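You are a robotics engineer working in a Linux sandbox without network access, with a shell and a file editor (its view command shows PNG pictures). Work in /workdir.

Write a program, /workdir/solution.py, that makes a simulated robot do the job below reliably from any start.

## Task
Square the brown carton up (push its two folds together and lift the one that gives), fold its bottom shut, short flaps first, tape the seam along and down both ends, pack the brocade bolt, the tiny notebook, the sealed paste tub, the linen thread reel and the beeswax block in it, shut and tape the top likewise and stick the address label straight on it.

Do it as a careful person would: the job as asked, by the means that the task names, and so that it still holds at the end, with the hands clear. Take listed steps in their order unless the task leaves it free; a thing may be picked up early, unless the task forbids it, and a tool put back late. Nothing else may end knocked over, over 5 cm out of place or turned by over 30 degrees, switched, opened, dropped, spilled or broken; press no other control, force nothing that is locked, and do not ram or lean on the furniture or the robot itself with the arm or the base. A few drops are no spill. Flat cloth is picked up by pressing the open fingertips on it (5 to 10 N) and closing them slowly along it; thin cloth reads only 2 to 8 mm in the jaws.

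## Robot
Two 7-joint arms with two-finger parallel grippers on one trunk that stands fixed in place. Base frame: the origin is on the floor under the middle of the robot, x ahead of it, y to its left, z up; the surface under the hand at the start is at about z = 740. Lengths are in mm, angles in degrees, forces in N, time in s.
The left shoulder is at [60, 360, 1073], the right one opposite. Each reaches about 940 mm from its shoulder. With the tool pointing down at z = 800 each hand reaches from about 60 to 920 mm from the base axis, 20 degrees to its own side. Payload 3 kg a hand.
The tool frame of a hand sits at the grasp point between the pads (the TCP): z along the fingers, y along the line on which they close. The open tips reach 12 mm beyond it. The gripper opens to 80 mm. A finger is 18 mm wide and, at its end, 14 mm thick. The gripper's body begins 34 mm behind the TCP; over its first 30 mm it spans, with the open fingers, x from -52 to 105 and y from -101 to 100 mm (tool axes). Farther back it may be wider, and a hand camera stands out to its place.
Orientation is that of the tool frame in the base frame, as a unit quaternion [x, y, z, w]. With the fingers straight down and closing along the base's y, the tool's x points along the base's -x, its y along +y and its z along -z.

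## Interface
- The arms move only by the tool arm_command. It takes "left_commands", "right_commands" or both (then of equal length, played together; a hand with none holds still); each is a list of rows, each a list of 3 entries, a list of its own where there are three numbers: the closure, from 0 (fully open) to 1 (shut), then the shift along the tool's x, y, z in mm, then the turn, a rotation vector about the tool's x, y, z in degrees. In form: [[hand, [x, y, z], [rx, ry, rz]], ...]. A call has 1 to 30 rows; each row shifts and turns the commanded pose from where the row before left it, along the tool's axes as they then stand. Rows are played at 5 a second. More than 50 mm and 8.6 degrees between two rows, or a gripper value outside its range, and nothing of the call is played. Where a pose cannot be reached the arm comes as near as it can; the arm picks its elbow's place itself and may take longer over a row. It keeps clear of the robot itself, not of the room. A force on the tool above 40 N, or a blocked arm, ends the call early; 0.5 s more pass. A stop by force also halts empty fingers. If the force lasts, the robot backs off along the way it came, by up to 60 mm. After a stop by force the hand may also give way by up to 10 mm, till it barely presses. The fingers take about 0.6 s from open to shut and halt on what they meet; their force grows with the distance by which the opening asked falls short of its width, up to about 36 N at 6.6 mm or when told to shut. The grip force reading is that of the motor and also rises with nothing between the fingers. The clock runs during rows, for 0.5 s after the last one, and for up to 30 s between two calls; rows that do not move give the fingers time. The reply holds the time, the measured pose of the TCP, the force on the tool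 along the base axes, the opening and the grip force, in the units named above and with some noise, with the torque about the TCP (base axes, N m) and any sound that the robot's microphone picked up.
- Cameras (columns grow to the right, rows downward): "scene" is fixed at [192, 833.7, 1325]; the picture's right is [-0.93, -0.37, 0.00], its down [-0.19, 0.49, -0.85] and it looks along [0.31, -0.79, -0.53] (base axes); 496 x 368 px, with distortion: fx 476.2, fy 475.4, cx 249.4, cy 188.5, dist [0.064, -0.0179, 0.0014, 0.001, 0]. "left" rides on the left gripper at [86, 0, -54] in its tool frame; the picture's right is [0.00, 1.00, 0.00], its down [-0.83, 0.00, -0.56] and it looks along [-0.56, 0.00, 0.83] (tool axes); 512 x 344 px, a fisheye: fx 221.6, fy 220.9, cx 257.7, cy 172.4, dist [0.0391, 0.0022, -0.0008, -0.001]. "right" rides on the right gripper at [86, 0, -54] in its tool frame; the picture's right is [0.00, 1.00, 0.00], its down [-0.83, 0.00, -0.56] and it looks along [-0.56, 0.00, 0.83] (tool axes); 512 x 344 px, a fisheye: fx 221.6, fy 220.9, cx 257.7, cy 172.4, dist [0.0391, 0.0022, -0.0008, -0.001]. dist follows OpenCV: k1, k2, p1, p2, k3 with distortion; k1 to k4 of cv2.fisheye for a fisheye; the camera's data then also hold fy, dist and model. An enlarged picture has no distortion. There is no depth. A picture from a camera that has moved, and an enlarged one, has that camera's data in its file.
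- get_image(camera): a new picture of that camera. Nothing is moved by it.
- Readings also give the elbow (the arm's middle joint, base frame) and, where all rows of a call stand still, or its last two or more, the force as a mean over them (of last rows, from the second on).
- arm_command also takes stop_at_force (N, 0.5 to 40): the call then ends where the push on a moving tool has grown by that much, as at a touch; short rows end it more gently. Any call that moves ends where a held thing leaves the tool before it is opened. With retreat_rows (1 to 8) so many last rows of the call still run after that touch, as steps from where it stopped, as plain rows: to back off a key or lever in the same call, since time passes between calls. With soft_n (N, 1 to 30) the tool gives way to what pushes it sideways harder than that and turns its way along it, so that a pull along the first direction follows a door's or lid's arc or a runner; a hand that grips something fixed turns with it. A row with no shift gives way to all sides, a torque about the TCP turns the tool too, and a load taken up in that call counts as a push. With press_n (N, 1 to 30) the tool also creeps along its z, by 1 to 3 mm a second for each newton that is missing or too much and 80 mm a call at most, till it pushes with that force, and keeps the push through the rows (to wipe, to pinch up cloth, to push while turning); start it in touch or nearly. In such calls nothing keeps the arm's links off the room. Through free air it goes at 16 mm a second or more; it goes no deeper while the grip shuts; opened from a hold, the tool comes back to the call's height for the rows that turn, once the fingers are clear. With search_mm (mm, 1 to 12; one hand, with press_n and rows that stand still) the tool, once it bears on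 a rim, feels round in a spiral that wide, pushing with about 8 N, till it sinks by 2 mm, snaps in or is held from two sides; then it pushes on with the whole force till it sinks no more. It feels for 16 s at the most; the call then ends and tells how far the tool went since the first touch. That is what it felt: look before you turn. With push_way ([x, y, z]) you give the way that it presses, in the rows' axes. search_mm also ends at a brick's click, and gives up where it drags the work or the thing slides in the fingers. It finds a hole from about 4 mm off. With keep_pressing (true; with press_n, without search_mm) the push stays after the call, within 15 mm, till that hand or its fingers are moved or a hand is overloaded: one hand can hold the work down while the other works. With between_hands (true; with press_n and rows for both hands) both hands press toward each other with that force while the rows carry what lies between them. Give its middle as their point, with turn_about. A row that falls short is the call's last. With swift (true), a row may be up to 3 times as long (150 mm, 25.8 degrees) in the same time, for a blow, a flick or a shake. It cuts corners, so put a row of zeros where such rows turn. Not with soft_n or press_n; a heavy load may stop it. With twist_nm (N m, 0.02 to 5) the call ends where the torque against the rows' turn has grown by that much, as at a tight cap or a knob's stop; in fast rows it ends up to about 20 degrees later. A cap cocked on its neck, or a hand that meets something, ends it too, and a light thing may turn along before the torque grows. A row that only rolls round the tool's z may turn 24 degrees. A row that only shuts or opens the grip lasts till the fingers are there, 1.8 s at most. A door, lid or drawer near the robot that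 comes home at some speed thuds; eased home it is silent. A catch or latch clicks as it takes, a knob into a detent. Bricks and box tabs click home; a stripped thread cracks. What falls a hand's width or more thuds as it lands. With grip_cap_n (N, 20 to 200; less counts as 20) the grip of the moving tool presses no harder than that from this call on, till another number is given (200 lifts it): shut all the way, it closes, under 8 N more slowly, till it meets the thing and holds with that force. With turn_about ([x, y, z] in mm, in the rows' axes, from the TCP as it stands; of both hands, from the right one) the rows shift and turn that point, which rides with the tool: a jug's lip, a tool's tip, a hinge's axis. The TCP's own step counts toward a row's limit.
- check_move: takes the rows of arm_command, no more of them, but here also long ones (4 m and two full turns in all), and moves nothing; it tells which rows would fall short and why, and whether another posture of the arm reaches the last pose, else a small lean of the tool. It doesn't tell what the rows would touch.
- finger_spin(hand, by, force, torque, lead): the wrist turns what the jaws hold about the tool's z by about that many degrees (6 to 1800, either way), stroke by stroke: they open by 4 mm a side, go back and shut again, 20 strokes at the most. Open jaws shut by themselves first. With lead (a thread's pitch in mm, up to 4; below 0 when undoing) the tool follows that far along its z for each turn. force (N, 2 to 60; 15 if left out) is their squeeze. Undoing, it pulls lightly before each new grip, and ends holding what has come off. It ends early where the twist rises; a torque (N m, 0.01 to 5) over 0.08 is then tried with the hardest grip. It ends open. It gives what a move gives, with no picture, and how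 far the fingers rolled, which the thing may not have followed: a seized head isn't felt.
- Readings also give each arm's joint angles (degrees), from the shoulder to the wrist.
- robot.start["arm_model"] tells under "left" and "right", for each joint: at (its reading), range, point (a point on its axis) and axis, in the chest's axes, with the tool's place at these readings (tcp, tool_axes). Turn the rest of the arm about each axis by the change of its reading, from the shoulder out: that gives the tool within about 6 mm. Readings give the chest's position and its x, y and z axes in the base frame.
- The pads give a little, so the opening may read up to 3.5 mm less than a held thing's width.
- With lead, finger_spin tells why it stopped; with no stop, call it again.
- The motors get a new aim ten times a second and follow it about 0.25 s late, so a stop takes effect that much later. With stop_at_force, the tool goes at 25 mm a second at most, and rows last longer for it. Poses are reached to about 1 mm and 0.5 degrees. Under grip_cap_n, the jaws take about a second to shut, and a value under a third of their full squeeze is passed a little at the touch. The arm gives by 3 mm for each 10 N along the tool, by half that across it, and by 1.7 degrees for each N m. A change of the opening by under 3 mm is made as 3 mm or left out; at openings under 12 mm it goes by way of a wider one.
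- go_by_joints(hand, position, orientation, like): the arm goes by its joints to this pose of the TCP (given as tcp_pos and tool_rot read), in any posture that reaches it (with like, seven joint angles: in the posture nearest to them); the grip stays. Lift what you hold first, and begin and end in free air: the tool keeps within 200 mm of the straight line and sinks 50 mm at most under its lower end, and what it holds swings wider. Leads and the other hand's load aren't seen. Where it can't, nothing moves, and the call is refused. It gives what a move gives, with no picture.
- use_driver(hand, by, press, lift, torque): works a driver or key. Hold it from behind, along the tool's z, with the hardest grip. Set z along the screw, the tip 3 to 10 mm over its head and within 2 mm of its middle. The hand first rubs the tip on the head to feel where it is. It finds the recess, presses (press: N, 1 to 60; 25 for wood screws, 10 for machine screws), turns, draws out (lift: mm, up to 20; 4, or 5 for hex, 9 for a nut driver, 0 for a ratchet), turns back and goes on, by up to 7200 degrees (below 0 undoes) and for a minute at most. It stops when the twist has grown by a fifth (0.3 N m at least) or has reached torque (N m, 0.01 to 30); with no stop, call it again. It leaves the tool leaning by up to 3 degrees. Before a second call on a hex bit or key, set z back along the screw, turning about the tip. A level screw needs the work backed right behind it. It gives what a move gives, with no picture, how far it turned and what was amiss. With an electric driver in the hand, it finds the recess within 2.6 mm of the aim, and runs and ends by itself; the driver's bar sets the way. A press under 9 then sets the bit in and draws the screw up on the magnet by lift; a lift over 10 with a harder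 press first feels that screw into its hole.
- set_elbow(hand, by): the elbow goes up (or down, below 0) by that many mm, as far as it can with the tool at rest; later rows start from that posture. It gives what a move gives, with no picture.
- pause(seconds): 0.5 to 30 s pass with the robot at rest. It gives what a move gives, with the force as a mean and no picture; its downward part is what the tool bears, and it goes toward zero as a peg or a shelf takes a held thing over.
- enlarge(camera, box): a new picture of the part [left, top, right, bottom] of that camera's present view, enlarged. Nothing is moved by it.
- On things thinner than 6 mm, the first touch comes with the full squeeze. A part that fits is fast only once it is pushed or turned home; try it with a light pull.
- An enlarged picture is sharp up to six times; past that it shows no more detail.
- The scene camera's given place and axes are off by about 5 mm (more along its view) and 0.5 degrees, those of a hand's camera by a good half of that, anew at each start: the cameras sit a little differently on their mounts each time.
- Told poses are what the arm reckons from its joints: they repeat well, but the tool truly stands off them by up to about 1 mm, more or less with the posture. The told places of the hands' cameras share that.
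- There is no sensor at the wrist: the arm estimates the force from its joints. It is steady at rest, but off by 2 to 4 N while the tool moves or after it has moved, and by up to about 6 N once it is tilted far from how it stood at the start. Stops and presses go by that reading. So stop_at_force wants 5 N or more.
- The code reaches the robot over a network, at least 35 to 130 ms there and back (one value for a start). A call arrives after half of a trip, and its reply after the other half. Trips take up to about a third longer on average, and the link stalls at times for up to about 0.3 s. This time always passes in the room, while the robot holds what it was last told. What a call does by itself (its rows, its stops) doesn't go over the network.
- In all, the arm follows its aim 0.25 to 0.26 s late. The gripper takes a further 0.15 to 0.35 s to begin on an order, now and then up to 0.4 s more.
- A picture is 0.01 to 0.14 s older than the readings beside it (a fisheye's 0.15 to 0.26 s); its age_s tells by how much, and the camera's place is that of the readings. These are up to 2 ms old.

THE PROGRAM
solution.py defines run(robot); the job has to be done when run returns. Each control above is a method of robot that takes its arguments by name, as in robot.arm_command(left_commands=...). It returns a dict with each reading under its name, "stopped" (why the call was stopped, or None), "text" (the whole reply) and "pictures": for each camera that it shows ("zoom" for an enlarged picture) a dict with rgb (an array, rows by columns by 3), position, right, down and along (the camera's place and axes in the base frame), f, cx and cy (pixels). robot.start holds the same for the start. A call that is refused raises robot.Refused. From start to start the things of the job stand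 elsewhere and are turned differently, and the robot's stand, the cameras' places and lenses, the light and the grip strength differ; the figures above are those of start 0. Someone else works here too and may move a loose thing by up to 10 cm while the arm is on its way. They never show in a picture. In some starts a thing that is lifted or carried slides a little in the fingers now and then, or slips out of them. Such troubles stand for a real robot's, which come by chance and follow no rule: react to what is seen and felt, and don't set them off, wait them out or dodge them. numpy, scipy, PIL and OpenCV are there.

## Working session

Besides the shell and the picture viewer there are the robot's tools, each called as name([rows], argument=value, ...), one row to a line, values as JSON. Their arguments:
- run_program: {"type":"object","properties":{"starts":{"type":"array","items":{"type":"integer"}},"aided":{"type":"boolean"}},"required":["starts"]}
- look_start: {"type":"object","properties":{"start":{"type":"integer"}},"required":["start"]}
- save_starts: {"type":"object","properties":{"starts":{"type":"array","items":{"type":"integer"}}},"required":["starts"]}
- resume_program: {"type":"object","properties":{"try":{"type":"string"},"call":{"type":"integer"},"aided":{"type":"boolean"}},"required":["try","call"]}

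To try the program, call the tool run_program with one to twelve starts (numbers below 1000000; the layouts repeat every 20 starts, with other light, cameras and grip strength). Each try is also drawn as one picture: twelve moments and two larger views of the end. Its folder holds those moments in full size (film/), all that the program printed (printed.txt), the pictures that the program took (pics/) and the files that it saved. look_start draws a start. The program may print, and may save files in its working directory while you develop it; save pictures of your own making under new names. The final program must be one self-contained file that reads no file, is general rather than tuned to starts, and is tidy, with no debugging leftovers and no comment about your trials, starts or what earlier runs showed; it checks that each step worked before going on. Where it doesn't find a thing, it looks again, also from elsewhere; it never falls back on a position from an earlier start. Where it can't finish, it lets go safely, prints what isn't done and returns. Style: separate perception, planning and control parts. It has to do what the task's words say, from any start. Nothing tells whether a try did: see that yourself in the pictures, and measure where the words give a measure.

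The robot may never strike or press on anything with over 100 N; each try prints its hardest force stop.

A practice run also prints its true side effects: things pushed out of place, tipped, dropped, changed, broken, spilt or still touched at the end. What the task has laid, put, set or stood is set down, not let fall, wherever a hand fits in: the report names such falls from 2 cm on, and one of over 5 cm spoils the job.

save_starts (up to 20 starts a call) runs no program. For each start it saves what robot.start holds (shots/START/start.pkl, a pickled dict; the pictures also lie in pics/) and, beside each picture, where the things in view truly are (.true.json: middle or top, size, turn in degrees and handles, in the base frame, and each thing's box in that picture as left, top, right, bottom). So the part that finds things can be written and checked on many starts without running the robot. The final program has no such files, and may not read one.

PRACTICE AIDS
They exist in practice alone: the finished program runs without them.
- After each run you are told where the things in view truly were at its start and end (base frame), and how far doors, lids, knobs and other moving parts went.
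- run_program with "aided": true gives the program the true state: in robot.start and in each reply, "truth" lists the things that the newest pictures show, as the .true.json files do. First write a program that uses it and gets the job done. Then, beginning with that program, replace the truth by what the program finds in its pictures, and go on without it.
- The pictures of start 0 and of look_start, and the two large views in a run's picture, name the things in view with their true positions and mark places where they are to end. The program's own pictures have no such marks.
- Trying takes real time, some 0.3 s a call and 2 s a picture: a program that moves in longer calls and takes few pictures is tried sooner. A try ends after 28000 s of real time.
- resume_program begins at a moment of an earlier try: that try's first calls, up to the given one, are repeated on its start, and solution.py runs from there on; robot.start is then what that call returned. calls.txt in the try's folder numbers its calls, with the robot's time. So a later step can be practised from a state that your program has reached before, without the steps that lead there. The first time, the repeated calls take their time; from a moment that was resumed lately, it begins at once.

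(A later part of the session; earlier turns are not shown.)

run_program(starts=[400,401,402,403,404,405,406,407,408,409])

```text
start 400: the program ran to its end; ended at 779 s after 292 calls; force stops 0; side effects: brocade bolt was let fall 3 cm into its place; picture: runs/082_start400/film.png
truly, at the start (base frame, mm): brown carton middle [465.0, 8.0, 742.0], turned -73.0 degrees; brocade bolt middle [570.0, 407.0, 758.0], turned -61.0 degrees; brown carton inside top [422.0, -4.0, 818.0], turned -73.0 degrees; tiny notebook middle [654.0, 343.0, 755.0], turned -67.0 degrees; sealed paste tub middle [560.0, 295.0, 765.0], turned -63.0 degrees; linen thread reel middle [470.0, 242.0, 765.0], turned -63.0 degrees; beeswax block middle [448.0, 338.0, 756.0], turned -55.0 degrees; address label middle [503.0, -558.0, 821.0], turned -89.0 degrees; brown carton back wall middle [508.0, -135.0, 751.0], turned to 178.0 degrees (shut 90.0, open 0.0); brown carton back top flap middle [593.0, -110.0, 751.0], turned to 0.0 degrees (shut 90.0, open 0.0); brown carton right wall middle [518.0, -169.0, 744.0], turned to 2.0 degrees (shut 90.0, open 0.0); brown carton right top flap middle [599.0, -144.0, 744.0], turned to -0.0 degrees (shut 90.0, open 0.0); brown carton back bottom flap middle [423.0, -161.0, 751.0], turned to 0.0 degrees (shut 90.0, open 0.0); brown carton right bottom flap middle [437.0, -193.0, 744.0], turned to -0.0 degrees (shut 90.0, open 0.0); goods board middle [533.0, 337.0, 743.0], turned -63.0 degrees; brown carton front top flap middle [550.0, 34.0, 742.0], turned to 0.0 degrees (shut 90.0, open 0.0)
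truly, at the end (base frame, mm): brown carton middle [479.0, -59.0, 792.0], turned -179.0 degrees; address label middle [475.0, -20.0, 845.0], turned -89.0 degrees; brown carton front top flap middle [478.0, -21.0, 843.0], turned to 90.4 degrees (shut 90.0, open 0.0); brown carton back top flap middle [469.0, 56.0, 843.0], turned to 90.4 degrees (shut 90.0, open 0.0); brown carton right top flap middle [400.0, 18.0, 836.0], turned to 94.6 degrees (shut 90.0, open 0.0); brown carton left top flap middle [547.0, 18.0, 837.0], turned to 93.7 degrees (shut 90.0, open 0.0); brown carton back wall middle [469.0, 95.0, 792.0], turned to 92.5 degrees (shut 90.0, open 0.0); brown carton right wall middle [362.0, 15.0, 792.0], turned to 87.5 degrees (shut 90.0, open 0.0); brown carton left wall middle [585.0, 21.0, 792.0], turned to 87.5 degrees (shut 90.0, open 0.0); brown carton front bottom flap middle [478.0, -21.0, 742.0], turned to 90.0 degrees (shut 90.0, open 0.0); goods board middle [533.0, 337.0, 743.0], turned -63.0 degrees
truly, parts that move: brown carton back wall turns from 90 (shut) to 0 (open) degrees: 178 at the start, 48.4 to 178 on the way, 92.5 at the end; brown carton back top flap turns from 90 (shut) to 0 (open) degrees: 0 at the start, -150.3 to 90.5 on the way, 90.4 at the end; brown carton right wall turns from 90 (shut) to 0 (open) degrees: 2 at the start, 2 to 131.6 on the way, 87.5 at the end; brown carton right top flap turns from 90 (shut) to 0 (open) degrees: -0 at the start, -0 to 159.2 on the way, 94.6 at the end; brown carton back bottom flap turns from 90 (shut) to 0 (open) degrees: 0 at the start, 0 to 90.5 on the way, 90 at the end; brown carton right bottom flap turns from 90 (shut) to 0 (open) degrees: -0 at the start, -0 to 157.1 on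 the way, 89.7 at the end; brown carton front top flap turns from 90 (shut) to 0 (open) degrees: 0 at the start, -151.7 to 90.4 on the way, 90.4 at the end; brown carton left wall turns from 90 (shut) to 0 (open) degrees: 2 at the start, 2 to 97.8 on the way, 87.5 at the end
The carton is packed, taped and labelled.

start 401: the program ran to its end; ended at 911 s after 346 calls; force stops 0; side effects: brocade bolt was let fall 2 cm into its place; picture: runs/082_start401/film.png
truly, at the start (base frame, mm): brown carton middle [636.0, 66.0, 742.0], turned -69.0 degrees; brocade bolt middle [642.0, 475.0, 758.0], turned 0.0 degrees; brown carton inside top [595.0, 50.0, 818.0], turned -69.0 degrees; tiny notebook middle [739.0, 516.0, 755.0], turned -6.0 degrees; sealed paste tub middle [734.0, 411.0, 765.0], turned -2.0 degrees; linen thread reel middle [735.0, 306.0, 765.0], turned -2.0 degrees; beeswax block middle [641.0, 334.0, 756.0], turned 6.0 degrees; address label middle [620.0, -453.0, 821.0], turned -90.0 degrees; brown carton back bottom flap middle [608.0, -106.0, 751.0], turned to 0.0 degrees (shut 90.0, open 0.0); brown carton front bottom flap middle [553.0, 33.0, 742.0], turned to 0.0 degrees (shut 90.0, open 0.0); brown carton left bottom flap middle [544.0, 68.0, 748.0], turned to 0.0 degrees (shut 90.0, open 0.0); brown carton right bottom flap middle [624.0, -138.0, 744.0], turned to -0.0 degrees (shut 90.0, open 0.0); brown carton back wall middle [690.0, -74.0, 751.0], turned to 178.0 degrees (shut 90.0, open 0.0); brown carton left wall middle [624.0, 98.0, 748.0], turned to 2.0 degrees (shut 90.0, open 0.0); goods board middle [684.0, 408.0, 743.0], turned -2.0 degrees; red tape gun middle [631.0, -299.0, 775.0], turned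 0.0 degrees
truly, at the end (base frame, mm): brown carton middle [539.0, -43.0, 792.0], turned -180.0 degrees; address label middle [535.0, -5.0, 845.0], turned -90.0 degrees; brown carton front top flap middle [538.0, -5.0, 843.0], turned to 90.3 degrees (shut 90.0, open 0.0); brown carton back top flap middle [532.0, 72.0, 843.0], turned to 90.4 degrees (shut 90.0, open 0.0); brown carton left top flap middle [609.0, 32.0, 838.0], turned to 91.2 degrees (shut 90.0, open 0.0); brown carton right top flap middle [461.0, 35.0, 836.0], turned to 95.4 degrees (shut 90.0, open 0.0); brown carton back wall middle [531.0, 110.0, 792.0], turned to 92.5 degrees (shut 90.0, open 0.0); brown carton right wall middle [423.0, 33.0, 792.0], turned to 87.5 degrees (shut 90.0, open 0.0); brown carton left wall middle [647.0, 34.0, 792.0], turned to 87.5 degrees (shut 90.0, open 0.0); brown carton front bottom flap middle [538.0, -5.0, 742.0], turned to 90.0 degrees (shut 90.0, open 0.0)
truly, parts that move: brown carton back bottom flap turns from 90 (shut) to 0 (open) degrees: 0 at the start, 0 to 90.4 on the way, 90 at the end; brown carton front bottom flap turns from 90 (shut) to 0 (open) degrees: 0 at the start, -0.3 to 90.4 on the way, 90 at the end; brown carton left bottom flap turns from 90 (shut) to 0 (open) degrees: 0 at the start, 0 to 154 on the way, 89.7 at the end; brown carton right bottom flap turns from 90 (shut) to 0 (open) degrees: -0 at the start, -0 to 154.5 on the way, 89.7 at the end; brown carton back wall turns from 90 (shut) to 0 (open) degrees: 178 at the start, 47.9 to 178 on the way, 92.5 at the end; brown carton left wall turns from 90 (shut) to 0 (open) degrees: 2 at the start, 2 to 96.6 on the way, 87.5 at the end; brown carton left top flap turns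 from 90 (shut) to 0 (open) degrees: 0 at the start, 0 to 153.5 on the way, 91.2 at the end; brown carton front top flap turns from 90 (shut) to 0 (open) degrees: 0 at the start, -150.9 to 90.4 on the way, 90.3 at the end
Trouble while trying to tape its bottom: the gun has shifted in the fingers at the far end
Trouble while withdrawing the right hand: stopped in row 3 (left hand): the held thing left the tool; the commanded pose is now the measured one
The carton is packed, taped and labelled.

start 402: the program ran to its end; ended at 765 s after 288 calls; force stops 0; side effects: brocade bolt was let fall 2 cm into its place; picture: runs/082_start402/film.png
truly, at the start (base frame, mm): brown carton middle [487.0, 177.0, 742.0], turned -93.0 degrees; brocade bolt middle [665.0, 402.0, 758.0], turned 104.0 degrees; brown carton inside top [443.0, 179.0, 818.0], turned -93.0 degrees; tiny notebook middle [601.0, 485.0, 755.0], turned 98.0 degrees; sealed paste tub middle [703.0, 507.0, 765.0], turned 102.0 degrees; linen thread reel middle [805.0, 534.0, 765.0], turned 102.0 degrees; beeswax block middle [800.0, 436.0, 756.0], turned 110.0 degrees; address label middle [558.0, -369.0, 821.0], turned -95.0 degrees; brown carton back wall middle [480.0, 27.0, 751.0], turned to 178.0 degrees (shut 90.0, open 0.0); brown carton back top flap middle [569.0, 22.0, 751.0], turned to 0.0 degrees (shut 90.0, open 0.0); brown carton right bottom flap middle [393.0, -4.0, 744.0], turned to -0.0 degrees (shut 90.0, open 0.0); brown carton back bottom flap middle [391.0, 31.0, 751.0], turned to 0.0 degrees (shut 90.0, open 0.0); red tape gun middle [582.0, -218.0, 775.0], turned -5.0 degrees; goods board middle [719.0, 459.0, 743.0], turned 102.0 degrees; brown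 carton front top flap middle [576.0, 172.0, 742.0], turned to 0.0 degrees (shut 90.0, open 0.0); brown carton front bottom flap middle [399.0, 181.0, 742.0], turned to 0.0 degrees (shut 90.0, open 0.0)
truly, at the end (base frame, mm): brown carton middle [495.0, 24.0, 792.0], turned 180.0 degrees; address label middle [492.0, 62.0, 845.0], turned -90.0 degrees; brown carton back top flap middle [489.0, 139.0, 843.0], turned to 90.3 degrees (shut 90.0, open 0.0); brown carton front top flap middle [495.0, 62.0, 843.0], turned to 90.4 degrees (shut 90.0, open 0.0); brown carton right top flap middle [419.0, 103.0, 838.0], turned to 92.1 degrees (shut 90.0, open 0.0); brown carton left top flap middle [566.0, 99.0, 836.0], turned to 95.4 degrees (shut 90.0, open 0.0); brown carton back wall middle [489.0, 177.0, 792.0], turned to 92.5 degrees (shut 90.0, open 0.0); brown carton right wall middle [380.0, 101.0, 792.0], turned to 87.5 degrees (shut 90.0, open 0.0); brown carton left wall middle [604.0, 100.0, 792.0], turned to 87.5 degrees (shut 90.0, open 0.0); brown carton back bottom flap middle [489.0, 139.0, 742.0], turned to 90.0 degrees (shut 90.0, open 0.0)
truly, parts that move: brown carton back wall turns from 90 (shut) to 0 (open) degrees: 178 at the start, 48.5 to 178 on the way, 92.5 at the end; brown carton back top flap turns from 90 (shut) to 0 (open) degrees: 0 at the start, -151.2 to 90.4 on the way, 90.3 at the end; brown carton right bottom flap turns from 90 (shut) to 0 (open) degrees: -0 at the start, -0 to 169.5 on the way, 89.7 at the end; brown carton back bottom flap turns from 90 (shut) to 0 (open) degrees: 0 at the start, 0 to 90.6 on the way, 90 at the end; brown carton front top flap turns from 90 (shut) to 0 (open) degrees: 0 at the start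, -151.2 to 90.5 on the way, 90.4 at the end; brown carton front bottom flap turns from 90 (shut) to 0 (open) degrees: 0 at the start, 0 to 90.4 on the way, 90 at the end; brown carton left bottom flap turns from 90 (shut) to 0 (open) degrees: 0 at the start, 0 to 145.6 on the way, 89.7 at the end; brown carton left wall turns from 90 (shut) to 0 (open) degrees: 2 at the start, 2 to 97.1 on the way, 87.5 at the end
The carton is packed, taped and labelled.

start 403: the program ran to its end; ended at 804 s after 300 calls; force stops 0; side effects: none; picture: runs/082_start403/film.png
truly, at the start (base frame, mm): brown carton middle [514.0, 154.0, 742.0], turned -93.0 degrees; brocade bolt middle [597.0, 565.0, 758.0], turned -66.0 degrees; brown carton inside top [470.0, 156.0, 818.0], turned -93.0 degrees; tiny notebook middle [674.0, 493.0, 755.0], turned -72.0 degrees; sealed paste tub middle [576.0, 454.0, 765.0], turned -68.0 degrees; linen thread reel middle [481.0, 410.0, 765.0], turned -68.0 degrees; beeswax block middle [469.0, 508.0, 756.0], turned -60.0 degrees; address label middle [494.0, -366.0, 821.0], turned -89.0 degrees; brown carton back bottom flap middle [419.0, 8.0, 751.0], turned to 0.0 degrees (shut 90.0, open 0.0); brown carton back wall middle [507.0, 4.0, 751.0], turned to 178.0 degrees (shut 90.0, open 0.0); brown carton front bottom flap middle [426.0, 158.0, 742.0], turned to 0.0 degrees (shut 90.0, open 0.0); goods board middle [553.0, 499.0, 743.0], turned -68.0 degrees; brown carton left bottom flap middle [431.0, 193.0, 748.0], turned to 0.0 degrees (shut 90.0, open 0.0); brown carton left wall middle [516.0, 189.0, 748.0], turned to 2.0 degrees (shut 90.0, open 0.0); brown carton back top flap middle [596.0, 0.0, 751.0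], turned to 0.0 degrees (shut 90.0, open 0.0); brown carton front top flap middle [603.0, 149.0, 742.0], turned to 0.0 degrees (shut 90.0, open 0.0)
truly, at the end (base frame, mm): brown carton middle [451.0, 62.0, 792.0], turned -176.0 degrees; address label middle [444.0, 100.0, 845.0], turned -87.0 degrees; brown carton front top flap middle [448.0, 100.0, 843.0], turned to 90.4 degrees (shut 90.0, open 0.0); brown carton back top flap middle [436.0, 177.0, 843.0], turned to 90.4 degrees (shut 90.0, open 0.0); brown carton right top flap middle [368.0, 134.0, 837.0], turned to 93.8 degrees (shut 90.0, open 0.0); brown carton left top flap middle [516.0, 143.0, 836.0], turned to 94.4 degrees (shut 90.0, open 0.0); brown carton back wall middle [433.0, 215.0, 792.0], turned to 92.5 degrees (shut 90.0, open 0.0); brown carton right wall middle [330.0, 130.0, 792.0], turned to 87.5 degrees (shut 90.0, open 0.0); brown carton left wall middle [553.0, 147.0, 792.0], turned to 87.5 degrees (shut 90.0, open 0.0)
truly, parts that move: brown carton back bottom flap turns from 90 (shut) to 0 (open) degrees: 0 at the start, -0.1 to 90.4 on the way, 90 at the end; brown carton back wall turns from 90 (shut) to 0 (open) degrees: 178 at the start, 47.9 to 178 on the way, 92.5 at the end; brown carton front bottom flap turns from 90 (shut) to 0 (open) degrees: 0 at the start, -0.3 to 90.6 on the way, 90 at the end; brown carton left bottom flap turns from 90 (shut) to 0 (open) degrees: 0 at the start, 0 to 168.4 on the way, 89.7 at the end; brown carton left wall turns from 90 (shut) to 0 (open) degrees: 2 at the start, 2 to 98.2 on the way, 87.5 at the end; brown carton back top flap turns from 90 (shut) to 0 (open) degrees: 0 at the start, -151.6 to 90.4 on the way, 90.4 at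 the end; brown carton front top flap turns from 90 (shut) to 0 (open) degrees: 0 at the start, -152.2 to 90.5 on the way, 90.4 at the end; brown carton right wall turns from 90 (shut) to 0 (open) degrees: 2 at the start, 2 to 132.1 on the way, 87.5 at the end
The carton is packed, taped and labelled.

start 404: the program ran to its end; ended at 802 s after 304 calls; force stops 0; side effects: brocade bolt was let fall 2 cm into its place; picture: runs/082_start404/film.png
truly, at the start (base frame, mm): brown carton middle [466.0, -34.0, 742.0], turned -89.0 degrees; brocade bolt middle [571.0, 342.0, 758.0], turned -56.0 degrees; brown carton inside top [421.0, -35.0, 818.0], turned -89.0 degrees; tiny notebook middle [660.0, 286.0, 755.0], turned -62.0 degrees; sealed paste tub middle [571.0, 230.0, 765.0], turned -58.0 degrees; linen thread reel middle [485.0, 170.0, 765.0], turned -58.0 degrees; beeswax block middle [455.0, 264.0, 756.0], turned -50.0 degrees; address label middle [542.0, -523.0, 821.0], turned -89.0 degrees; brown carton back wall middle [469.0, -184.0, 751.0], turned to 178.0 degrees (shut 90.0, open 0.0); brown carton back top flap middle [557.0, -183.0, 751.0], turned to 0.0 degrees (shut 90.0, open 0.0); goods board middle [540.0, 270.0, 743.0], turned -58.0 degrees; brown carton right wall middle [469.0, -220.0, 744.0], turned to 2.0 degrees (shut 90.0, open 0.0); brown carton right top flap middle [554.0, -218.0, 744.0], turned to -0.0 degrees (shut 90.0, open 0.0); brown carton back bottom flap middle [380.0, -186.0, 751.0], turned to 0.0 degrees (shut 90.0, open 0.0); brown carton right bottom flap middle [384.0, -221.0, 744.0], turned to -0.0 degrees (shut 90.0, open 0.0); brown carton front top flap middle [555.0, -33.0, 742.0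], turned to 0.0 degrees (shut 90.0, open 0.0)
truly, at the end (base frame, mm): brown carton middle [520.0, -85.0, 792.0], turned -179.0 degrees; address label middle [516.0, -47.0, 845.0], turned -89.0 degrees; brown carton front top flap middle [520.0, -47.0, 843.0], turned to 90.4 degrees (shut 90.0, open 0.0); brown carton back top flap middle [513.0, 30.0, 843.0], turned to 90.4 degrees (shut 90.0, open 0.0); brown carton right top flap middle [442.0, -8.0, 837.0], turned to 93.4 degrees (shut 90.0, open 0.0); brown carton left top flap middle [590.0, -9.0, 837.0], turned to 93.5 degrees (shut 90.0, open 0.0); brown carton back wall middle [512.0, 68.0, 792.0], turned to 92.5 degrees (shut 90.0, open 0.0); brown carton right wall middle [404.0, -10.0, 792.0], turned to 87.5 degrees (shut 90.0, open 0.0); brown carton left wall middle [628.0, -7.0, 792.0], turned to 87.5 degrees (shut 90.0, open 0.0); brown carton front bottom flap middle [520.0, -47.0, 742.0], turned to 90.0 degrees (shut 90.0, open 0.0); goods board middle [538.0, 283.0, 743.0], turned -62.0 degrees
truly, parts that move: brown carton back wall turns from 90 (shut) to 0 (open) degrees: 178 at the start, 47.8 to 178 on the way, 92.5 at the end; brown carton back top flap turns from 90 (shut) to 0 (open) degrees: 0 at the start, -151.8 to 90.4 on the way, 90.4 at the end; brown carton right wall turns from 90 (shut) to 0 (open) degrees: 2 at the start, 2 to 132.2 on the way, 87.5 at the end; brown carton right top flap turns from 90 (shut) to 0 (open) degrees: -0 at the start, -0 to 157.2 on the way, 93.4 at the end; brown carton back bottom flap turns from 90 (shut) to 0 (open) degrees: 0 at the start, 0 to 90.4 on the way, 90 at the end; brown carton right bottom flap turns from 90 (shut) to 0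 (open) degrees: -0 at the start, -0 to 156.9 on the way, 89.7 at the end; brown carton front top flap turns from 90 (shut) to 0 (open) degrees: 0 at the start, -151.1 to 90.4 on the way, 90.4 at the end; brown carton front bottom flap turns from 90 (shut) to 0 (open) degrees: 0 at the start, 0 to 90.3 on the way, 90 at the end
The carton is packed, taped and labelled.

start 405: the program ran to its end; ended at 806 s after 300 calls; force stops 0; side effects: none; picture: runs/082_start405/film.png
truly, at the start (base frame, mm): brown carton middle [608.0, 148.0, 742.0], turned -60.0 degrees; brocade bolt middle [766.0, 501.0, 758.0], turned -74.0 degrees; brown carton inside top [569.0, 126.0, 818.0], turned -60.0 degrees; tiny notebook middle [832.0, 419.0, 755.0], turned -80.0 degrees; sealed paste tub middle [730.0, 394.0, 765.0], turned -76.0 degrees; linen thread reel middle [630.0, 364.0, 765.0], turned -76.0 degrees; beeswax block middle [631.0, 463.0, 756.0], turned -68.0 degrees; address label middle [648.0, -396.0, 821.0], turned -78.0 degrees; brown carton back bottom flap middle [606.0, -26.0, 751.0], turned to 0.0 degrees (shut 90.0, open 0.0); brown carton back wall middle [683.0, 18.0, 751.0], turned to 178.0 degrees (shut 90.0, open 0.0); brown carton right bottom flap middle [627.0, -54.0, 744.0], turned to -0.0 degrees (shut 90.0, open 0.0); brown carton back top flap middle [760.0, 63.0, 751.0], turned to 0.0 degrees (shut 90.0, open 0.0); red tape gun middle [625.0, -244.0, 775.0], turned 12.0 degrees; brown carton front bottom flap middle [531.0, 104.0, 742.0], turned to 0.0 degrees (shut 90.0, open 0.0); brown carton left bottom flap middle [517.0, 136.0, 748.0], turned to 0.0 degrees (shut 90.0, open 0.0); carton leaflet middle [959.0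, 42.0, 873.0], turned -92.0 degrees
truly, at the end (base frame, mm): brown carton middle [537.0, 15.0, 792.0], turned 179.0 degrees; address label middle [534.0, 53.0, 845.0], turned -91.0 degrees; brown carton front top flap middle [537.0, 53.0, 843.0], turned to 90.4 degrees (shut 90.0, open 0.0); brown carton back top flap middle [531.0, 130.0, 843.0], turned to 90.3 degrees (shut 90.0, open 0.0); brown carton right top flap middle [460.0, 94.0, 838.0], turned to 91.8 degrees (shut 90.0, open 0.0); brown carton left top flap middle [608.0, 89.0, 836.0], turned to 94.2 degrees (shut 90.0, open 0.0); brown carton back wall middle [532.0, 168.0, 792.0], turned to 92.5 degrees (shut 90.0, open 0.0); brown carton right wall middle [422.0, 93.0, 792.0], turned to 87.5 degrees (shut 90.0, open 0.0); brown carton left wall middle [646.0, 91.0, 792.0], turned to 87.5 degrees (shut 90.0, open 0.0)
truly, parts that move: brown carton back bottom flap turns from 90 (shut) to 0 (open) degrees: 0 at the start, -0.8 to 90.5 on the way, 90 at the end; brown carton back wall turns from 90 (shut) to 0 (open) degrees: 178 at the start, 48.1 to 178 on the way, 92.5 at the end; brown carton right bottom flap turns from 90 (shut) to 0 (open) degrees: -0 at the start, -0 to 163.9 on the way, 89.7 at the end; brown carton back top flap turns from 90 (shut) to 0 (open) degrees: 0 at the start, -152.1 to 90.4 on the way, 90.3 at the end; brown carton front bottom flap turns from 90 (shut) to 0 (open) degrees: 0 at the start, -1.2 to 90.5 on the way, 90 at the end; brown carton left bottom flap turns from 90 (shut) to 0 (open) degrees: 0 at the start, 0 to 149.3 on the way, 89.7 at the end; brown carton left wall turns from 90 (shut) to 0 (open) degrees: 2 at the start, 2 to 96.7 on the way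, 87.5 at the end; brown carton left top flap turns from 90 (shut) to 0 (open) degrees: 0 at the start, 0 to 158.7 on the way, 94.2 at the end
The carton is packed, taped and labelled.

start 406: the program ran to its end; ended at 780 s after 299 calls; force stops 0; side effects: brocade bolt was let fall 3 cm into its place; picture: runs/082_start406/film.png
truly, at the start (base frame, mm): brown carton middle [559.0, 60.0, 742.0], turned -100.0 degrees; brocade bolt middle [574.0, 503.0, 758.0], turned -19.0 degrees; brown carton inside top [515.0, 68.0, 818.0], turned -100.0 degrees; tiny notebook middle [679.0, 510.0, 755.0], turned -25.0 degrees; sealed paste tub middle [641.0, 413.0, 765.0], turned -21.0 degrees; linen thread reel middle [607.0, 313.0, 765.0], turned -21.0 degrees; beeswax block middle [528.0, 370.0, 756.0], turned -13.0 degrees; address label middle [536.0, -442.0, 821.0], turned -88.0 degrees; goods board middle [592.0, 426.0, 743.0], turned -21.0 degrees; brown carton back top flap middle [619.0, -103.0, 751.0], turned to 0.0 degrees (shut 90.0, open 0.0); brown carton front top flap middle [646.0, 44.0, 742.0], turned to 0.0 degrees (shut 90.0, open 0.0); brown carton back wall middle [532.0, -87.0, 751.0], turned to 178.0 degrees (shut 90.0, open 0.0); brown carton left top flap middle [649.0, 79.0, 748.0], turned to 0.0 degrees (shut 90.0, open 0.0); brown carton left wall middle [565.0, 95.0, 748.0], turned to 2.0 degrees (shut 90.0, open 0.0); carton leaflet middle [896.0, 81.0, 873.0], turned -94.0 degrees; brown carton back bottom flap middle [444.0, -71.0, 751.0], turned to 0.0 degrees (shut 90.0, open 0.0)
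truly, at the end (base frame, mm): brown carton middle [486.0, -17.0, 792.0], turned -179.0 degrees; address label middle [484.0, 21.0, 845.0], turned -89.0 degrees; brown carton front top flap middle [485.0, 21.0, 843.0], turned to 90.4 degrees (shut 90.0, open 0.0); brown carton back top flap middle [478.0, 98.0, 843.0], turned to 90.3 degrees (shut 90.0, open 0.0); brown carton right top flap middle [408.0, 60.0, 838.0], turned to 92.3 degrees (shut 90.0, open 0.0); brown carton left top flap middle [555.0, 59.0, 836.0], turned to 94.1 degrees (shut 90.0, open 0.0); brown carton back wall middle [477.0, 136.0, 792.0], turned to 92.5 degrees (shut 90.0, open 0.0); brown carton right wall middle [370.0, 58.0, 792.0], turned to 87.5 degrees (shut 90.0, open 0.0); brown carton left wall middle [593.0, 62.0, 792.0], turned to 87.5 degrees (shut 90.0, open 0.0)
truly, parts that move: brown carton back top flap turns from 90 (shut) to 0 (open) degrees: 0 at the start, -151.2 to 90.4 on the way, 90.3 at the end; brown carton front top flap turns from 90 (shut) to 0 (open) degrees: 0 at the start, -151.1 to 90.4 on the way, 90.4 at the end; brown carton back wall turns from 90 (shut) to 0 (open) degrees: 178 at the start, 48.1 to 178 on the way, 92.5 at the end; brown carton left top flap turns from 90 (shut) to 0 (open) degrees: 0 at the start, 0 to 158.5 on the way, 94.1 at the end; brown carton left wall turns from 90 (shut) to 0 (open) degrees: 2 at the start, 2 to 98.7 on the way, 87.5 at the end; brown carton back bottom flap turns from 90 (shut) to 0 (open) degrees: 0 at the start, 0 to 90.5 on the way, 90 at the end; brown carton front bottom flap turns from 90 (shut) to 0 (open) degrees: 0 at the start, -0.2 to 90.5 on the way, 90 at the end; brown carton left bottom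 flap turns from 90 (shut) to 0 (open) degrees: 0 at the start, 0 to 154.3 on the way, 89.7 at the end
The carton is packed, taped and labelled.

start 407: the program ran to its end; ended at 811 s after 310 calls; force stops 0; side effects: none; picture: runs/082_start407/film.png
truly, at the start (base frame, mm): brown carton middle [601.0, 32.0, 742.0], turned -84.0 degrees; brocade bolt middle [683.0, 397.0, 758.0], turned -79.0 degrees; brown carton inside top [557.0, 27.0, 818.0], turned -84.0 degrees; tiny notebook middle [743.0, 310.0, 755.0], turned -85.0 degrees; sealed paste tub middle [640.0, 293.0, 765.0], turned -81.0 degrees; linen thread reel middle [537.0, 271.0, 765.0], turned -81.0 degrees; beeswax block middle [546.0, 369.0, 756.0], turned -73.0 degrees; address label middle [619.0, -461.0, 821.0], turned -91.0 degrees; brown carton back wall middle [617.0, -117.0, 751.0], turned to 178.0 degrees (shut 90.0, open 0.0); brown carton right wall middle [621.0, -152.0, 744.0], turned to 2.0 degrees (shut 90.0, open 0.0); brown carton back top flap middle [706.0, -107.0, 751.0], turned to 0.0 degrees (shut 90.0, open 0.0); brown carton back bottom flap middle [529.0, -126.0, 751.0], turned to 0.0 degrees (shut 90.0, open 0.0); brown carton right bottom flap middle [537.0, -161.0, 744.0], turned to -0.0 degrees (shut 90.0, open 0.0); red tape gun middle [632.0, -308.0, 775.0], turned -1.0 degrees; brown carton front top flap middle [690.0, 42.0, 742.0], turned to 0.0 degrees (shut 90.0, open 0.0); goods board middle [627.0, 342.0, 743.0], turned -81.0 degrees
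truly, at the end (base frame, mm): brown carton middle [534.0, -59.0, 792.0], turned 180.0 degrees; address label middle [530.0, -22.0, 845.0], turned -91.0 degrees; brown carton front top flap middle [534.0, -21.0, 843.0], turned to 90.4 degrees (shut 90.0, open 0.0); brown carton back top flap middle [528.0, 56.0, 843.0], turned to 90.4 degrees (shut 90.0, open 0.0); brown carton right top flap middle [457.0, 19.0, 837.0], turned to 92.7 degrees (shut 90.0, open 0.0); brown carton left top flap middle [605.0, 16.0, 836.0], turned to 94.7 degrees (shut 90.0, open 0.0); brown carton back wall middle [528.0, 94.0, 792.0], turned to 92.5 degrees (shut 90.0, open 0.0); brown carton right wall middle [419.0, 18.0, 792.0], turned to 87.5 degrees (shut 90.0, open 0.0); brown carton left wall middle [643.0, 17.0, 792.0], turned to 87.5 degrees (shut 90.0, open 0.0); goods board middle [627.0, 342.0, 743.0], turned -81.0 degrees
truly, parts that move: brown carton back wall turns from 90 (shut) to 0 (open) degrees: 178 at the start, 48.6 to 178 on the way, 92.5 at the end; brown carton right wall turns from 90 (shut) to 0 (open) degrees: 2 at the start, 2 to 131.4 on the way, 87.5 at the end; brown carton back top flap turns from 90 (shut) to 0 (open) degrees: 0 at the start, -150.4 to 90.4 on the way, 90.4 at the end; brown carton back bottom flap turns from 90 (shut) to 0 (open) degrees: 0 at the start, 0 to 90.6 on the way, 90 at the end; brown carton right bottom flap turns from 90 (shut) to 0 (open) degrees: -0 at the start, -0 to 168.8 on the way, 89.7 at the end; brown carton front top flap turns from 90 (shut) to 0 (open) degrees: 0 at the start, -151.3 to 90.4 on the way, 90.4 at the end; brown carton left wall turns from 90 (shut) to 0 (open) degrees: 2 at the start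, 2 to 96.8 on the way, 87.5 at the end; brown carton front bottom flap turns from 90 (shut) to 0 (open) degrees: 0 at the start, 0 to 90.4 on the way, 90 at the end
Trouble while trying to pack the tiny notebook: stopped in row 13 (left hand): the held thing left the tool; the commanded pose is now the measured one
The carton is packed, taped and labelled.

start 408: the program ran to its end; ended at 775 s after 299 calls; force stops 0; side effects: brocade bolt was let fall 2 cm into its place; picture: runs/082_start408/film.png
truly, at the start (base frame, mm): brown carton middle [559.0, 102.0, 742.0], turned -85.0 degrees; brocade bolt middle [663.0, 420.0, 758.0], turned -89.0 degrees; brown carton inside top [514.0, 99.0, 818.0], turned -85.0 degrees; tiny notebook middle [707.0, 324.0, 755.0], turned -95.0 degrees; sealed paste tub middle [602.0, 326.0, 765.0], turned -91.0 degrees; linen thread reel middle [497.0, 323.0, 765.0], turned -91.0 degrees; beeswax block middle [523.0, 417.0, 756.0], turned -83.0 degrees; address label middle [614.0, -414.0, 821.0], turned -95.0 degrees; brown carton back bottom flap middle [482.0, -54.0, 751.0], turned to 0.0 degrees (shut 90.0, open 0.0); brown carton right bottom flap middle [489.0, -89.0, 744.0], turned to -0.0 degrees (shut 90.0, open 0.0); brown carton back wall middle [571.0, -47.0, 751.0], turned to 178.0 degrees (shut 90.0, open 0.0); brown carton right wall middle [573.0, -82.0, 744.0], turned to 2.0 degrees (shut 90.0, open 0.0); brown carton front bottom flap middle [470.0, 95.0, 742.0], turned to 0.0 degrees (shut 90.0, open 0.0); brown carton left bottom flap middle [471.0, 131.0, 748.0], turned to 0.0 degrees (shut 90.0, open 0.0); brown carton back top flap middle [659.0, -40.0, 751.0], turned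 to 0.0 degrees (shut 90.0, open 0.0); goods board middle [598.0, 376.0, 743.0], turned -91.0 degrees
truly, at the end (base frame, mm): brown carton middle [514.0, -26.0, 792.0], turned -178.0 degrees; address label middle [510.0, 13.0, 845.0], turned -89.0 degrees; brown carton back top flap middle [504.0, 89.0, 843.0], turned to 90.3 degrees (shut 90.0, open 0.0); brown carton front top flap middle [513.0, 12.0, 843.0], turned to 90.4 degrees (shut 90.0, open 0.0); brown carton right top flap middle [434.0, 50.0, 838.0], turned to 92.0 degrees (shut 90.0, open 0.0); brown carton left top flap middle [582.0, 51.0, 836.0], turned to 94.7 degrees (shut 90.0, open 0.0); brown carton back wall middle [503.0, 127.0, 792.0], turned to 92.5 degrees (shut 90.0, open 0.0); brown carton left wall middle [620.0, 54.0, 792.0], turned to 87.5 degrees (shut 90.0, open 0.0); brown carton right wall middle [396.0, 47.0, 792.0], turned to 87.5 degrees (shut 90.0, open 0.0); brown carton front bottom flap middle [513.0, 12.0, 742.0], turned to 90.0 degrees (shut 90.0, open 0.0); carton leaflet middle [897.0, 116.0, 873.0], turned -93.0 degrees; goods board middle [598.0, 376.0, 743.0], turned -91.0 degrees
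truly, parts that move: brown carton back bottom flap turns from 90 (shut) to 0 (open) degrees: 0 at the start, 0 to 90.5 on the way, 90 at the end; brown carton right bottom flap turns from 90 (shut) to 0 (open) degrees: -0 at the start, -0 to 167.2 on the way, 89.7 at the end; brown carton back wall turns from 90 (shut) to 0 (open) degrees: 178 at the start, 48.5 to 178 on the way, 92.5 at the end; brown carton right wall turns from 90 (shut) to 0 (open) degrees: 2 at the start, 2 to 131.5 on the way, 87.5 at the end; brown carton front bottom flap turns from 90 (shut) to 0 (open) degrees: 0 at the start, 0 to 90.4 on the way, 90 at the end; brown carton left bottom flap turns from 90 (shut) to 0 (open) degrees: 0 at the start, 0 to 145.8 on the way, 89.7 at the end; brown carton back top flap turns from 90 (shut) to 0 (open) degrees: 0 at the start, -150.9 to 90.4 on the way, 90.3 at the end; brown carton left wall turns from 90 (shut) to 0 (open) degrees: 2 at the start, 2 to 96.8 on the way, 87.5 at the end
The carton is packed, taped and labelled.

start 409: the program ran to its end; ended at 1056 s after 420 calls; force stops 0; side effects: brocade bolt was let fall 3 cm into its place; picture: runs/082_start409/film.png
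truly, at the start (base frame, mm): brown carton middle [670.0, 23.0, 742.0], turned -83.0 degrees; brocade bolt middle [714.0, 277.0, 758.0], turned 146.0 degrees; brown carton inside top [626.0, 17.0, 818.0], turned -83.0 degrees; tiny notebook middle [610.0, 296.0, 755.0], turned 140.0 degrees; sealed paste tub middle [672.0, 381.0, 765.0], turned 144.0 degrees; linen thread reel middle [729.0, 469.0, 765.0], turned 144.0 degrees; beeswax block middle [792.0, 394.0, 756.0], turned 152.0 degrees; address label middle [748.0, -477.0, 821.0], turned -93.0 degrees; goods board middle [715.0, 356.0, 743.0], turned 144.0 degrees; brown carton back bottom flap middle [601.0, -137.0, 751.0], turned to 0.0 degrees (shut 90.0, open 0.0); brown carton front bottom flap middle [582.0, 12.0, 742.0], turned to 0.0 degrees (shut 90.0, open 0.0); brown carton left bottom flap middle [582.0, 47.0, 748.0], turned to 0.0 degrees (shut 90.0, open 0.0); brown carton right bottom flap middle [609.0, -171.0, 744.0], turned to -0.0 degrees (shut 90.0, open 0.0); brown carton back wall middle [689.0, -126.0, 751.0], turned to 178.0 degrees (shut 90.0, open 0.0); brown carton left wall middle [666.0, 58.0, 748.0], turned to 2.0 degrees (shut 90.0, open 0.0); brown carton back top flap middle [777.0, -115.0, 751.0], turned to 0.0 degrees (shut 90.0, open 0.0)
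truly, at the end (base frame, mm): brown carton middle [595.0, -17.0, 792.0], turned 170.0 degrees; address label middle [599.0, 22.0, 845.0], turned -99.0 degrees; brown carton front top flap middle [602.0, 21.0, 843.0], turned to 90.4 degrees (shut 90.0, open 0.0); brown carton back top flap middle [609.0, 98.0, 843.0], turned to 90.3 degrees (shut 90.0, open 0.0); brown carton right top flap middle [533.0, 74.0, 839.0], turned to 90.8 degrees (shut 90.0, open 0.0); brown carton left top flap middle [678.0, 45.0, 836.0], turned to 94.8 degrees (shut 90.0, open 0.0); brown carton back wall middle [615.0, 136.0, 792.0], turned to 92.5 degrees (shut 90.0, open 0.0); brown carton right wall middle [495.0, 79.0, 792.0], turned to 87.5 degrees (shut 90.0, open 0.0); brown carton left wall middle [715.0, 40.0, 792.0], turned to 87.5 degrees (shut 90.0, open 0.0); brown carton back bottom flap middle [609.0, 98.0, 742.0], turned to 90.0 degrees (shut 90.0, open 0.0); goods board middle [715.0, 356.0, 743.0], turned 144.0 degrees
truly, parts that move: brown carton back bottom flap turns from 90 (shut) to 0 (open) degrees: 0 at the start, -0.4 to 90.5 on the way, 90 at the end; brown carton front bottom flap turns from 90 (shut) to 0 (open) degrees: 0 at the start, -0.7 to 90.5 on the way, 90 at the end; brown carton left bottom flap turns from 90 (shut) to 0 (open) degrees: 0 at the start, 0 to 152.8 on the way, 89.7 at the end; brown carton right bottom flap turns from 90 (shut) to 0 (open) degrees: -0 at the start, -0 to 156 on the way, 89.7 at the end; brown carton back wall turns from 90 (shut) to 0 (open) degrees: 178 at the start, 48.4 to 178 on the way, 92.5 at the end; brown carton left wall turns from 90 (shut) to 0 (open) degrees: 2 at the start, 2 to 98.1 on the way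, 87.5 at the end; brown carton back top flap turns from 90 (shut) to 0 (open) degrees: 0 at the start, -150.5 to 90.4 on the way, 90.3 at the end; brown carton front top flap turns from 90 (shut) to 0 (open) degrees: 0 at the start, -151 to 90.4 on the way, 90.4 at the end
Trouble while trying to tape its bottom: the tape has a gap or a short end
Trouble while trying to tape its bottom: the tape has a gap or a short end
Trouble while trying to pack the beeswax block: stopped in row 4 (left hand): the held thing left the tool; the commanded pose is now the measured one
The carton is packed, taped and labelled.
```

```bash
cd /workdir; sed -n 1,12p runs/082_start409/calls.txt | cut -c1-260; ls runs/082_start409/pics | head -8; cat runs/082_start409/pics/004*.json | head -50 | tr -d '\n ' ; echo; cat tools/tape.py; sed -n '/^def tape_cover/,/^$/p;' src/d_carton.py; sed -n '/^def follow_carton/,/^def tape_cover/p' src/d_carton.py
```

```text
1 3.2 s arm_command
2 3.3 s get_image
3 3.4 s get_image
4 14.5 s arm_command
5 14.6 s get_image
6 18.6 s arm_command
7 18.7 s get_image
8 22.3 s arm_command
9 22.4 s get_image
10 22.5 s get_image
11 28.2 s arm_command
12 28.3 s get_image
000_left.json
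000_left.png
000_right.json
000_right.png
000_scene.json
000_scene.png
002_left.json
002_left.png

exec(open('/workdir/tools/lg.py').read())
def face(v,site,stance):
    s,y=np.meshgrid(np.arange(-217,217,.75),np.arange(-50,50,.75),indexing='xy')
    top=stance+LID; x=np.clip(s,-113,113); z=top-(np.abs(s)-np.abs(x))
    return cv2.remap(v.rgb,np.float32(v.project(apply(site,np.stack([x,y,z],-1)))),None,cv2.INTER_CUBIC),s
ims=[];tags=[]
for r in runs(sys.argv[1]):
    d=load(r)
    for e in d['log']:
        if e['kind']=='tape':
            vs=views_of(d,e); c=Carton(**e['carton']); a,s=face(vs[0],c.site,c.stance); b,_=face(vs[1],c.site,c.stance)
            im=np.where((s>0)[...,None],a,b)*np.where(abs(s)>116,2.4,1.1)[...,None]; ims.append(np.clip(im,0,255).astype(np.uint8)); tags.append(r[9:]+' #%d %.2f %.2f'%(e['n'],*e['got']))
sheet(ims,2,tags=tags)
def tape_cover(views, carton):
    """The shares of the seam, and of the first 40 mm down the two ends, that are seen to be taped."""
    def taped(x, drop):
        middle = apply(carton.site, (x, 0, carton.stance + LID - drop))
        normal, along = carton.site[:3, [0, 2] if drop else [2, 0]].T
        normal = normal * (np.sign(x) if drop else 1)
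        view = max(views, key=lambda v: normal @ (v.pose[:3, 3] - middle) / norm(v.pose[:3, 3] - middle) ** 3)

def follow_carton(views, guesses, hiding=(), enough=0.62):
    """The carton and its fit, beginning at each guess, and searching around them if it is not there."""
    def settle(guess, values):
        spread = vec(15, 15, 8, 2, *[0 if guess.stance == LYING else 3] * 4)
        spread[list(guess.loose)] = 10
        values = fit(views, guess.parts, values, spread, (9, 6, 4), hiding, brown=True).values
        for _ in range(2):
            for place, angles in guess.loose.items():
                trials = [np.concatenate([values[:place], [angle], values[place + 1:]]) for angle in angles]
                only = None if place == SHEAR else [3 * (place - 4) + 1]
                values = max(trials, key=lambda trial: evidence(views, guess.parts(trial), hiding, only))
            found = fit(views, guess.parts, values, spread, (6, 4, 3, 2, 2), hiding, brown=True)
            values = found.values
        return Carton(guess.stance, found.values), found

    results = []
    for guess in guesses:
        results.append(settle(guess, guess.values))
        if results[-1][1].support >= enough:
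            return results[-1]
    results += [settle(guess, place) for guess in guesses
                for place in likely_places(views, guess.parts, guess.values, hiding)]
    return max(results, key=lambda result: result[1].support * min(result[1].count, 100))


def tape_cover(views, carton):cat: 'runs/082_start409/pics/004*.json': No such file or directory
```

```bash
cd /workdir; cat runs/082_start409/pics/002_left.json | tr -d '\n ' ; echo; sed -n '/^class View/,/def project/p' src/b_fitting.py; sed -n '/^class Carton/,/^def follow_carton/p' src/d_carton.py | head -60; sed -n '/^def watching/,/^$/p' src/e_poses.py; sed -n '/^def tape_cover/,$p' src/d_carton.py
```

```text
{"position":[320.0,214.8,1251.4],"right":[-0.0014,1.0,0.0011],"down":[0.8781,0.0007,0.4786],"along":[0.4786,0.0016,-0.8781],"f":221.6,"cx":257.7,"cy":172.4,"fy":220.9,"dist":[0.0391,0.0022,-0.0008,-0.001],"model":"fisheye","age_s":0.188}
class View:
    """A picture together with the camera that took it."""

    def __init__(self, picture, trim=None, gains=None):
        given = np.column_stack([picture["right"], picture["down"], picture["along"]])
        self.told = pose(picture["position"], Rotation.from_matrix(given).as_matrix())
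        self.pose = self.told if trim is None else self.told @ trim
        self.focal = vec(picture["f"], picture.get("fy", picture["f"]))
        self.centre = vec(picture["cx"], picture["cy"])
        self.fisheye = picture["dist"] if picture.get("model") == "fisheye" else None
        self.between_fingers = picture.get("opening", 0) / 215
        self.rgb = np.asarray(picture["rgb"], np.float32)
        if gains is not None:
            self.rgb = self.rgb * np.float32(gains)
        self.smooth = cv2.GaussianBlur(self.rgb, (0, 0), 0.6)

    def project(self, points, camera=None):
class Carton:
    """The carton lying as a tube, or standing on its top flaps, on an end wall or on its bottom.

    The values are x, y, yaw, the shear angle, and the angles of the upper (on end: the far) flaps.
    `loose` maps the place of each angle that is not known well to the values it may have.
    """
    stance: float
    values: np.ndarray
    loose: dict = field(default_factory=dict)

    @property
    def site(self):
        return level(self.values[0], self.values[1], TABLE_Z, self.values[2])

    @property
    def shear(self):
        return self.values[SHEAR]

    @property
    def middle(self):
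        if self.stance == LYING:
            return apply(self.site, (HALF_WIDTH * cosd(self.shear), 0, HALF_WIDTH * sind(self.shear)))
        return apply(self.site, (0, 0, self.stance))

    def flaps(self, places):
        return self.values[list(places)]

    def parts(self, values):
        if self.stance == LYING:
            return lying_carton(values)
        x, y, yaw, shear = values[:4]
        frame = level(x, y, TABLE_Z + self.stance, yaw)
        if self.stance == ON_END:
            frame = frame @ turned(rx(90 - shear) @ ry(90))
        return carton_parts(frame, shear, np.full(4, SHUT if self.stance == UPRIGHT else 0.0), values[4:])

    def moved(self, site, stance=None):
        values = vec(site[0, 3], site[1, 3], yaw_of(site), *self.values[3:])
        return Carton(self.stance if stance is None else stance, values, self.loose)

    def bent(self, places, angle, lowest=None, highest=None):
        """The carton with these angles changed; with a range given, they may be anywhere in it."""
        values, loose = self.values.copy(), dict(self.loose)
        values[list(places)] = angle
        if lowest is not None:
            loose.update({place: np.arange(lowest, highest + 1, 5.0) for place in places})
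        return Carton(self.stance, values, loose)


def evidence(views, parts, hiding, only=None):
    """How much the pictures speak for the model's edges (or for those of the parts `only`)."""
    total = 0.0
    for view in views:
        edges = Edges(view, parts, hiding)
        offset, strength = edges.search(view.project(edges.points(parts)), 4, brown=True)
        vote = np.minimum(strength / 0.15, 1) * np.exp(-(offset / 2.5) ** 2) - np.where(edges.outer, 0.5, 0.3)
        total += vote.sum() if only is None else vote[np.isin(edges.part, only)].sum()
    return total


def watching(side, target, bearing=55, height=430):
    """A view of the carton for the left hand from this bearing, for the right from the opposite one."""
    bearing += 0 if side > 0 else 180
    eye = vec(target[0] + 275 * cosd(bearing), target[1] + 275 * sind(bearing), TABLE_Z + height)
    views = [looking(target, norm(target - eye), target - eye, bearing, above) for above in (12, 1, -10)]
    return next((view for view in views if overreach("left" if side > 0 else "right", view) < 10), views[-1])

def tape_cover(views, carton):
    """The shares of the seam, and of the first 40 mm down the two ends, that are seen to be taped."""
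    def taped(x, drop):
        middle = apply(carton.site, (x, 0, carton.stance + LID - drop))
        normal, along = carton.site[:3, [0, 2] if drop else [2, 0]].T
        normal = normal * (np.sign(x) if drop else 1)
        view = max(views, key=lambda v: normal @ (v.pose[:3, 3] - middle) / norm(v.pose[:3, 3] - middle) ** 3)

        def redness(y):
            a, b = np.mgrid[-4:5:2, y - 7:y + 8:2][..., None]
            return -greenness(view.colours(view.project(middle + a * along + b * carton.site[:3, 1])).mean((0, 1)))

        return redness(0) - max(redness(-39), redness(39)) > 0.018

    return (np.mean([taped(x, 0) for x in range(-100, 101, 20)]),
            np.mean([taped(end * OUTER_LENGTH, drop) for end in (1, -1) for drop in (16, 33)]))
```

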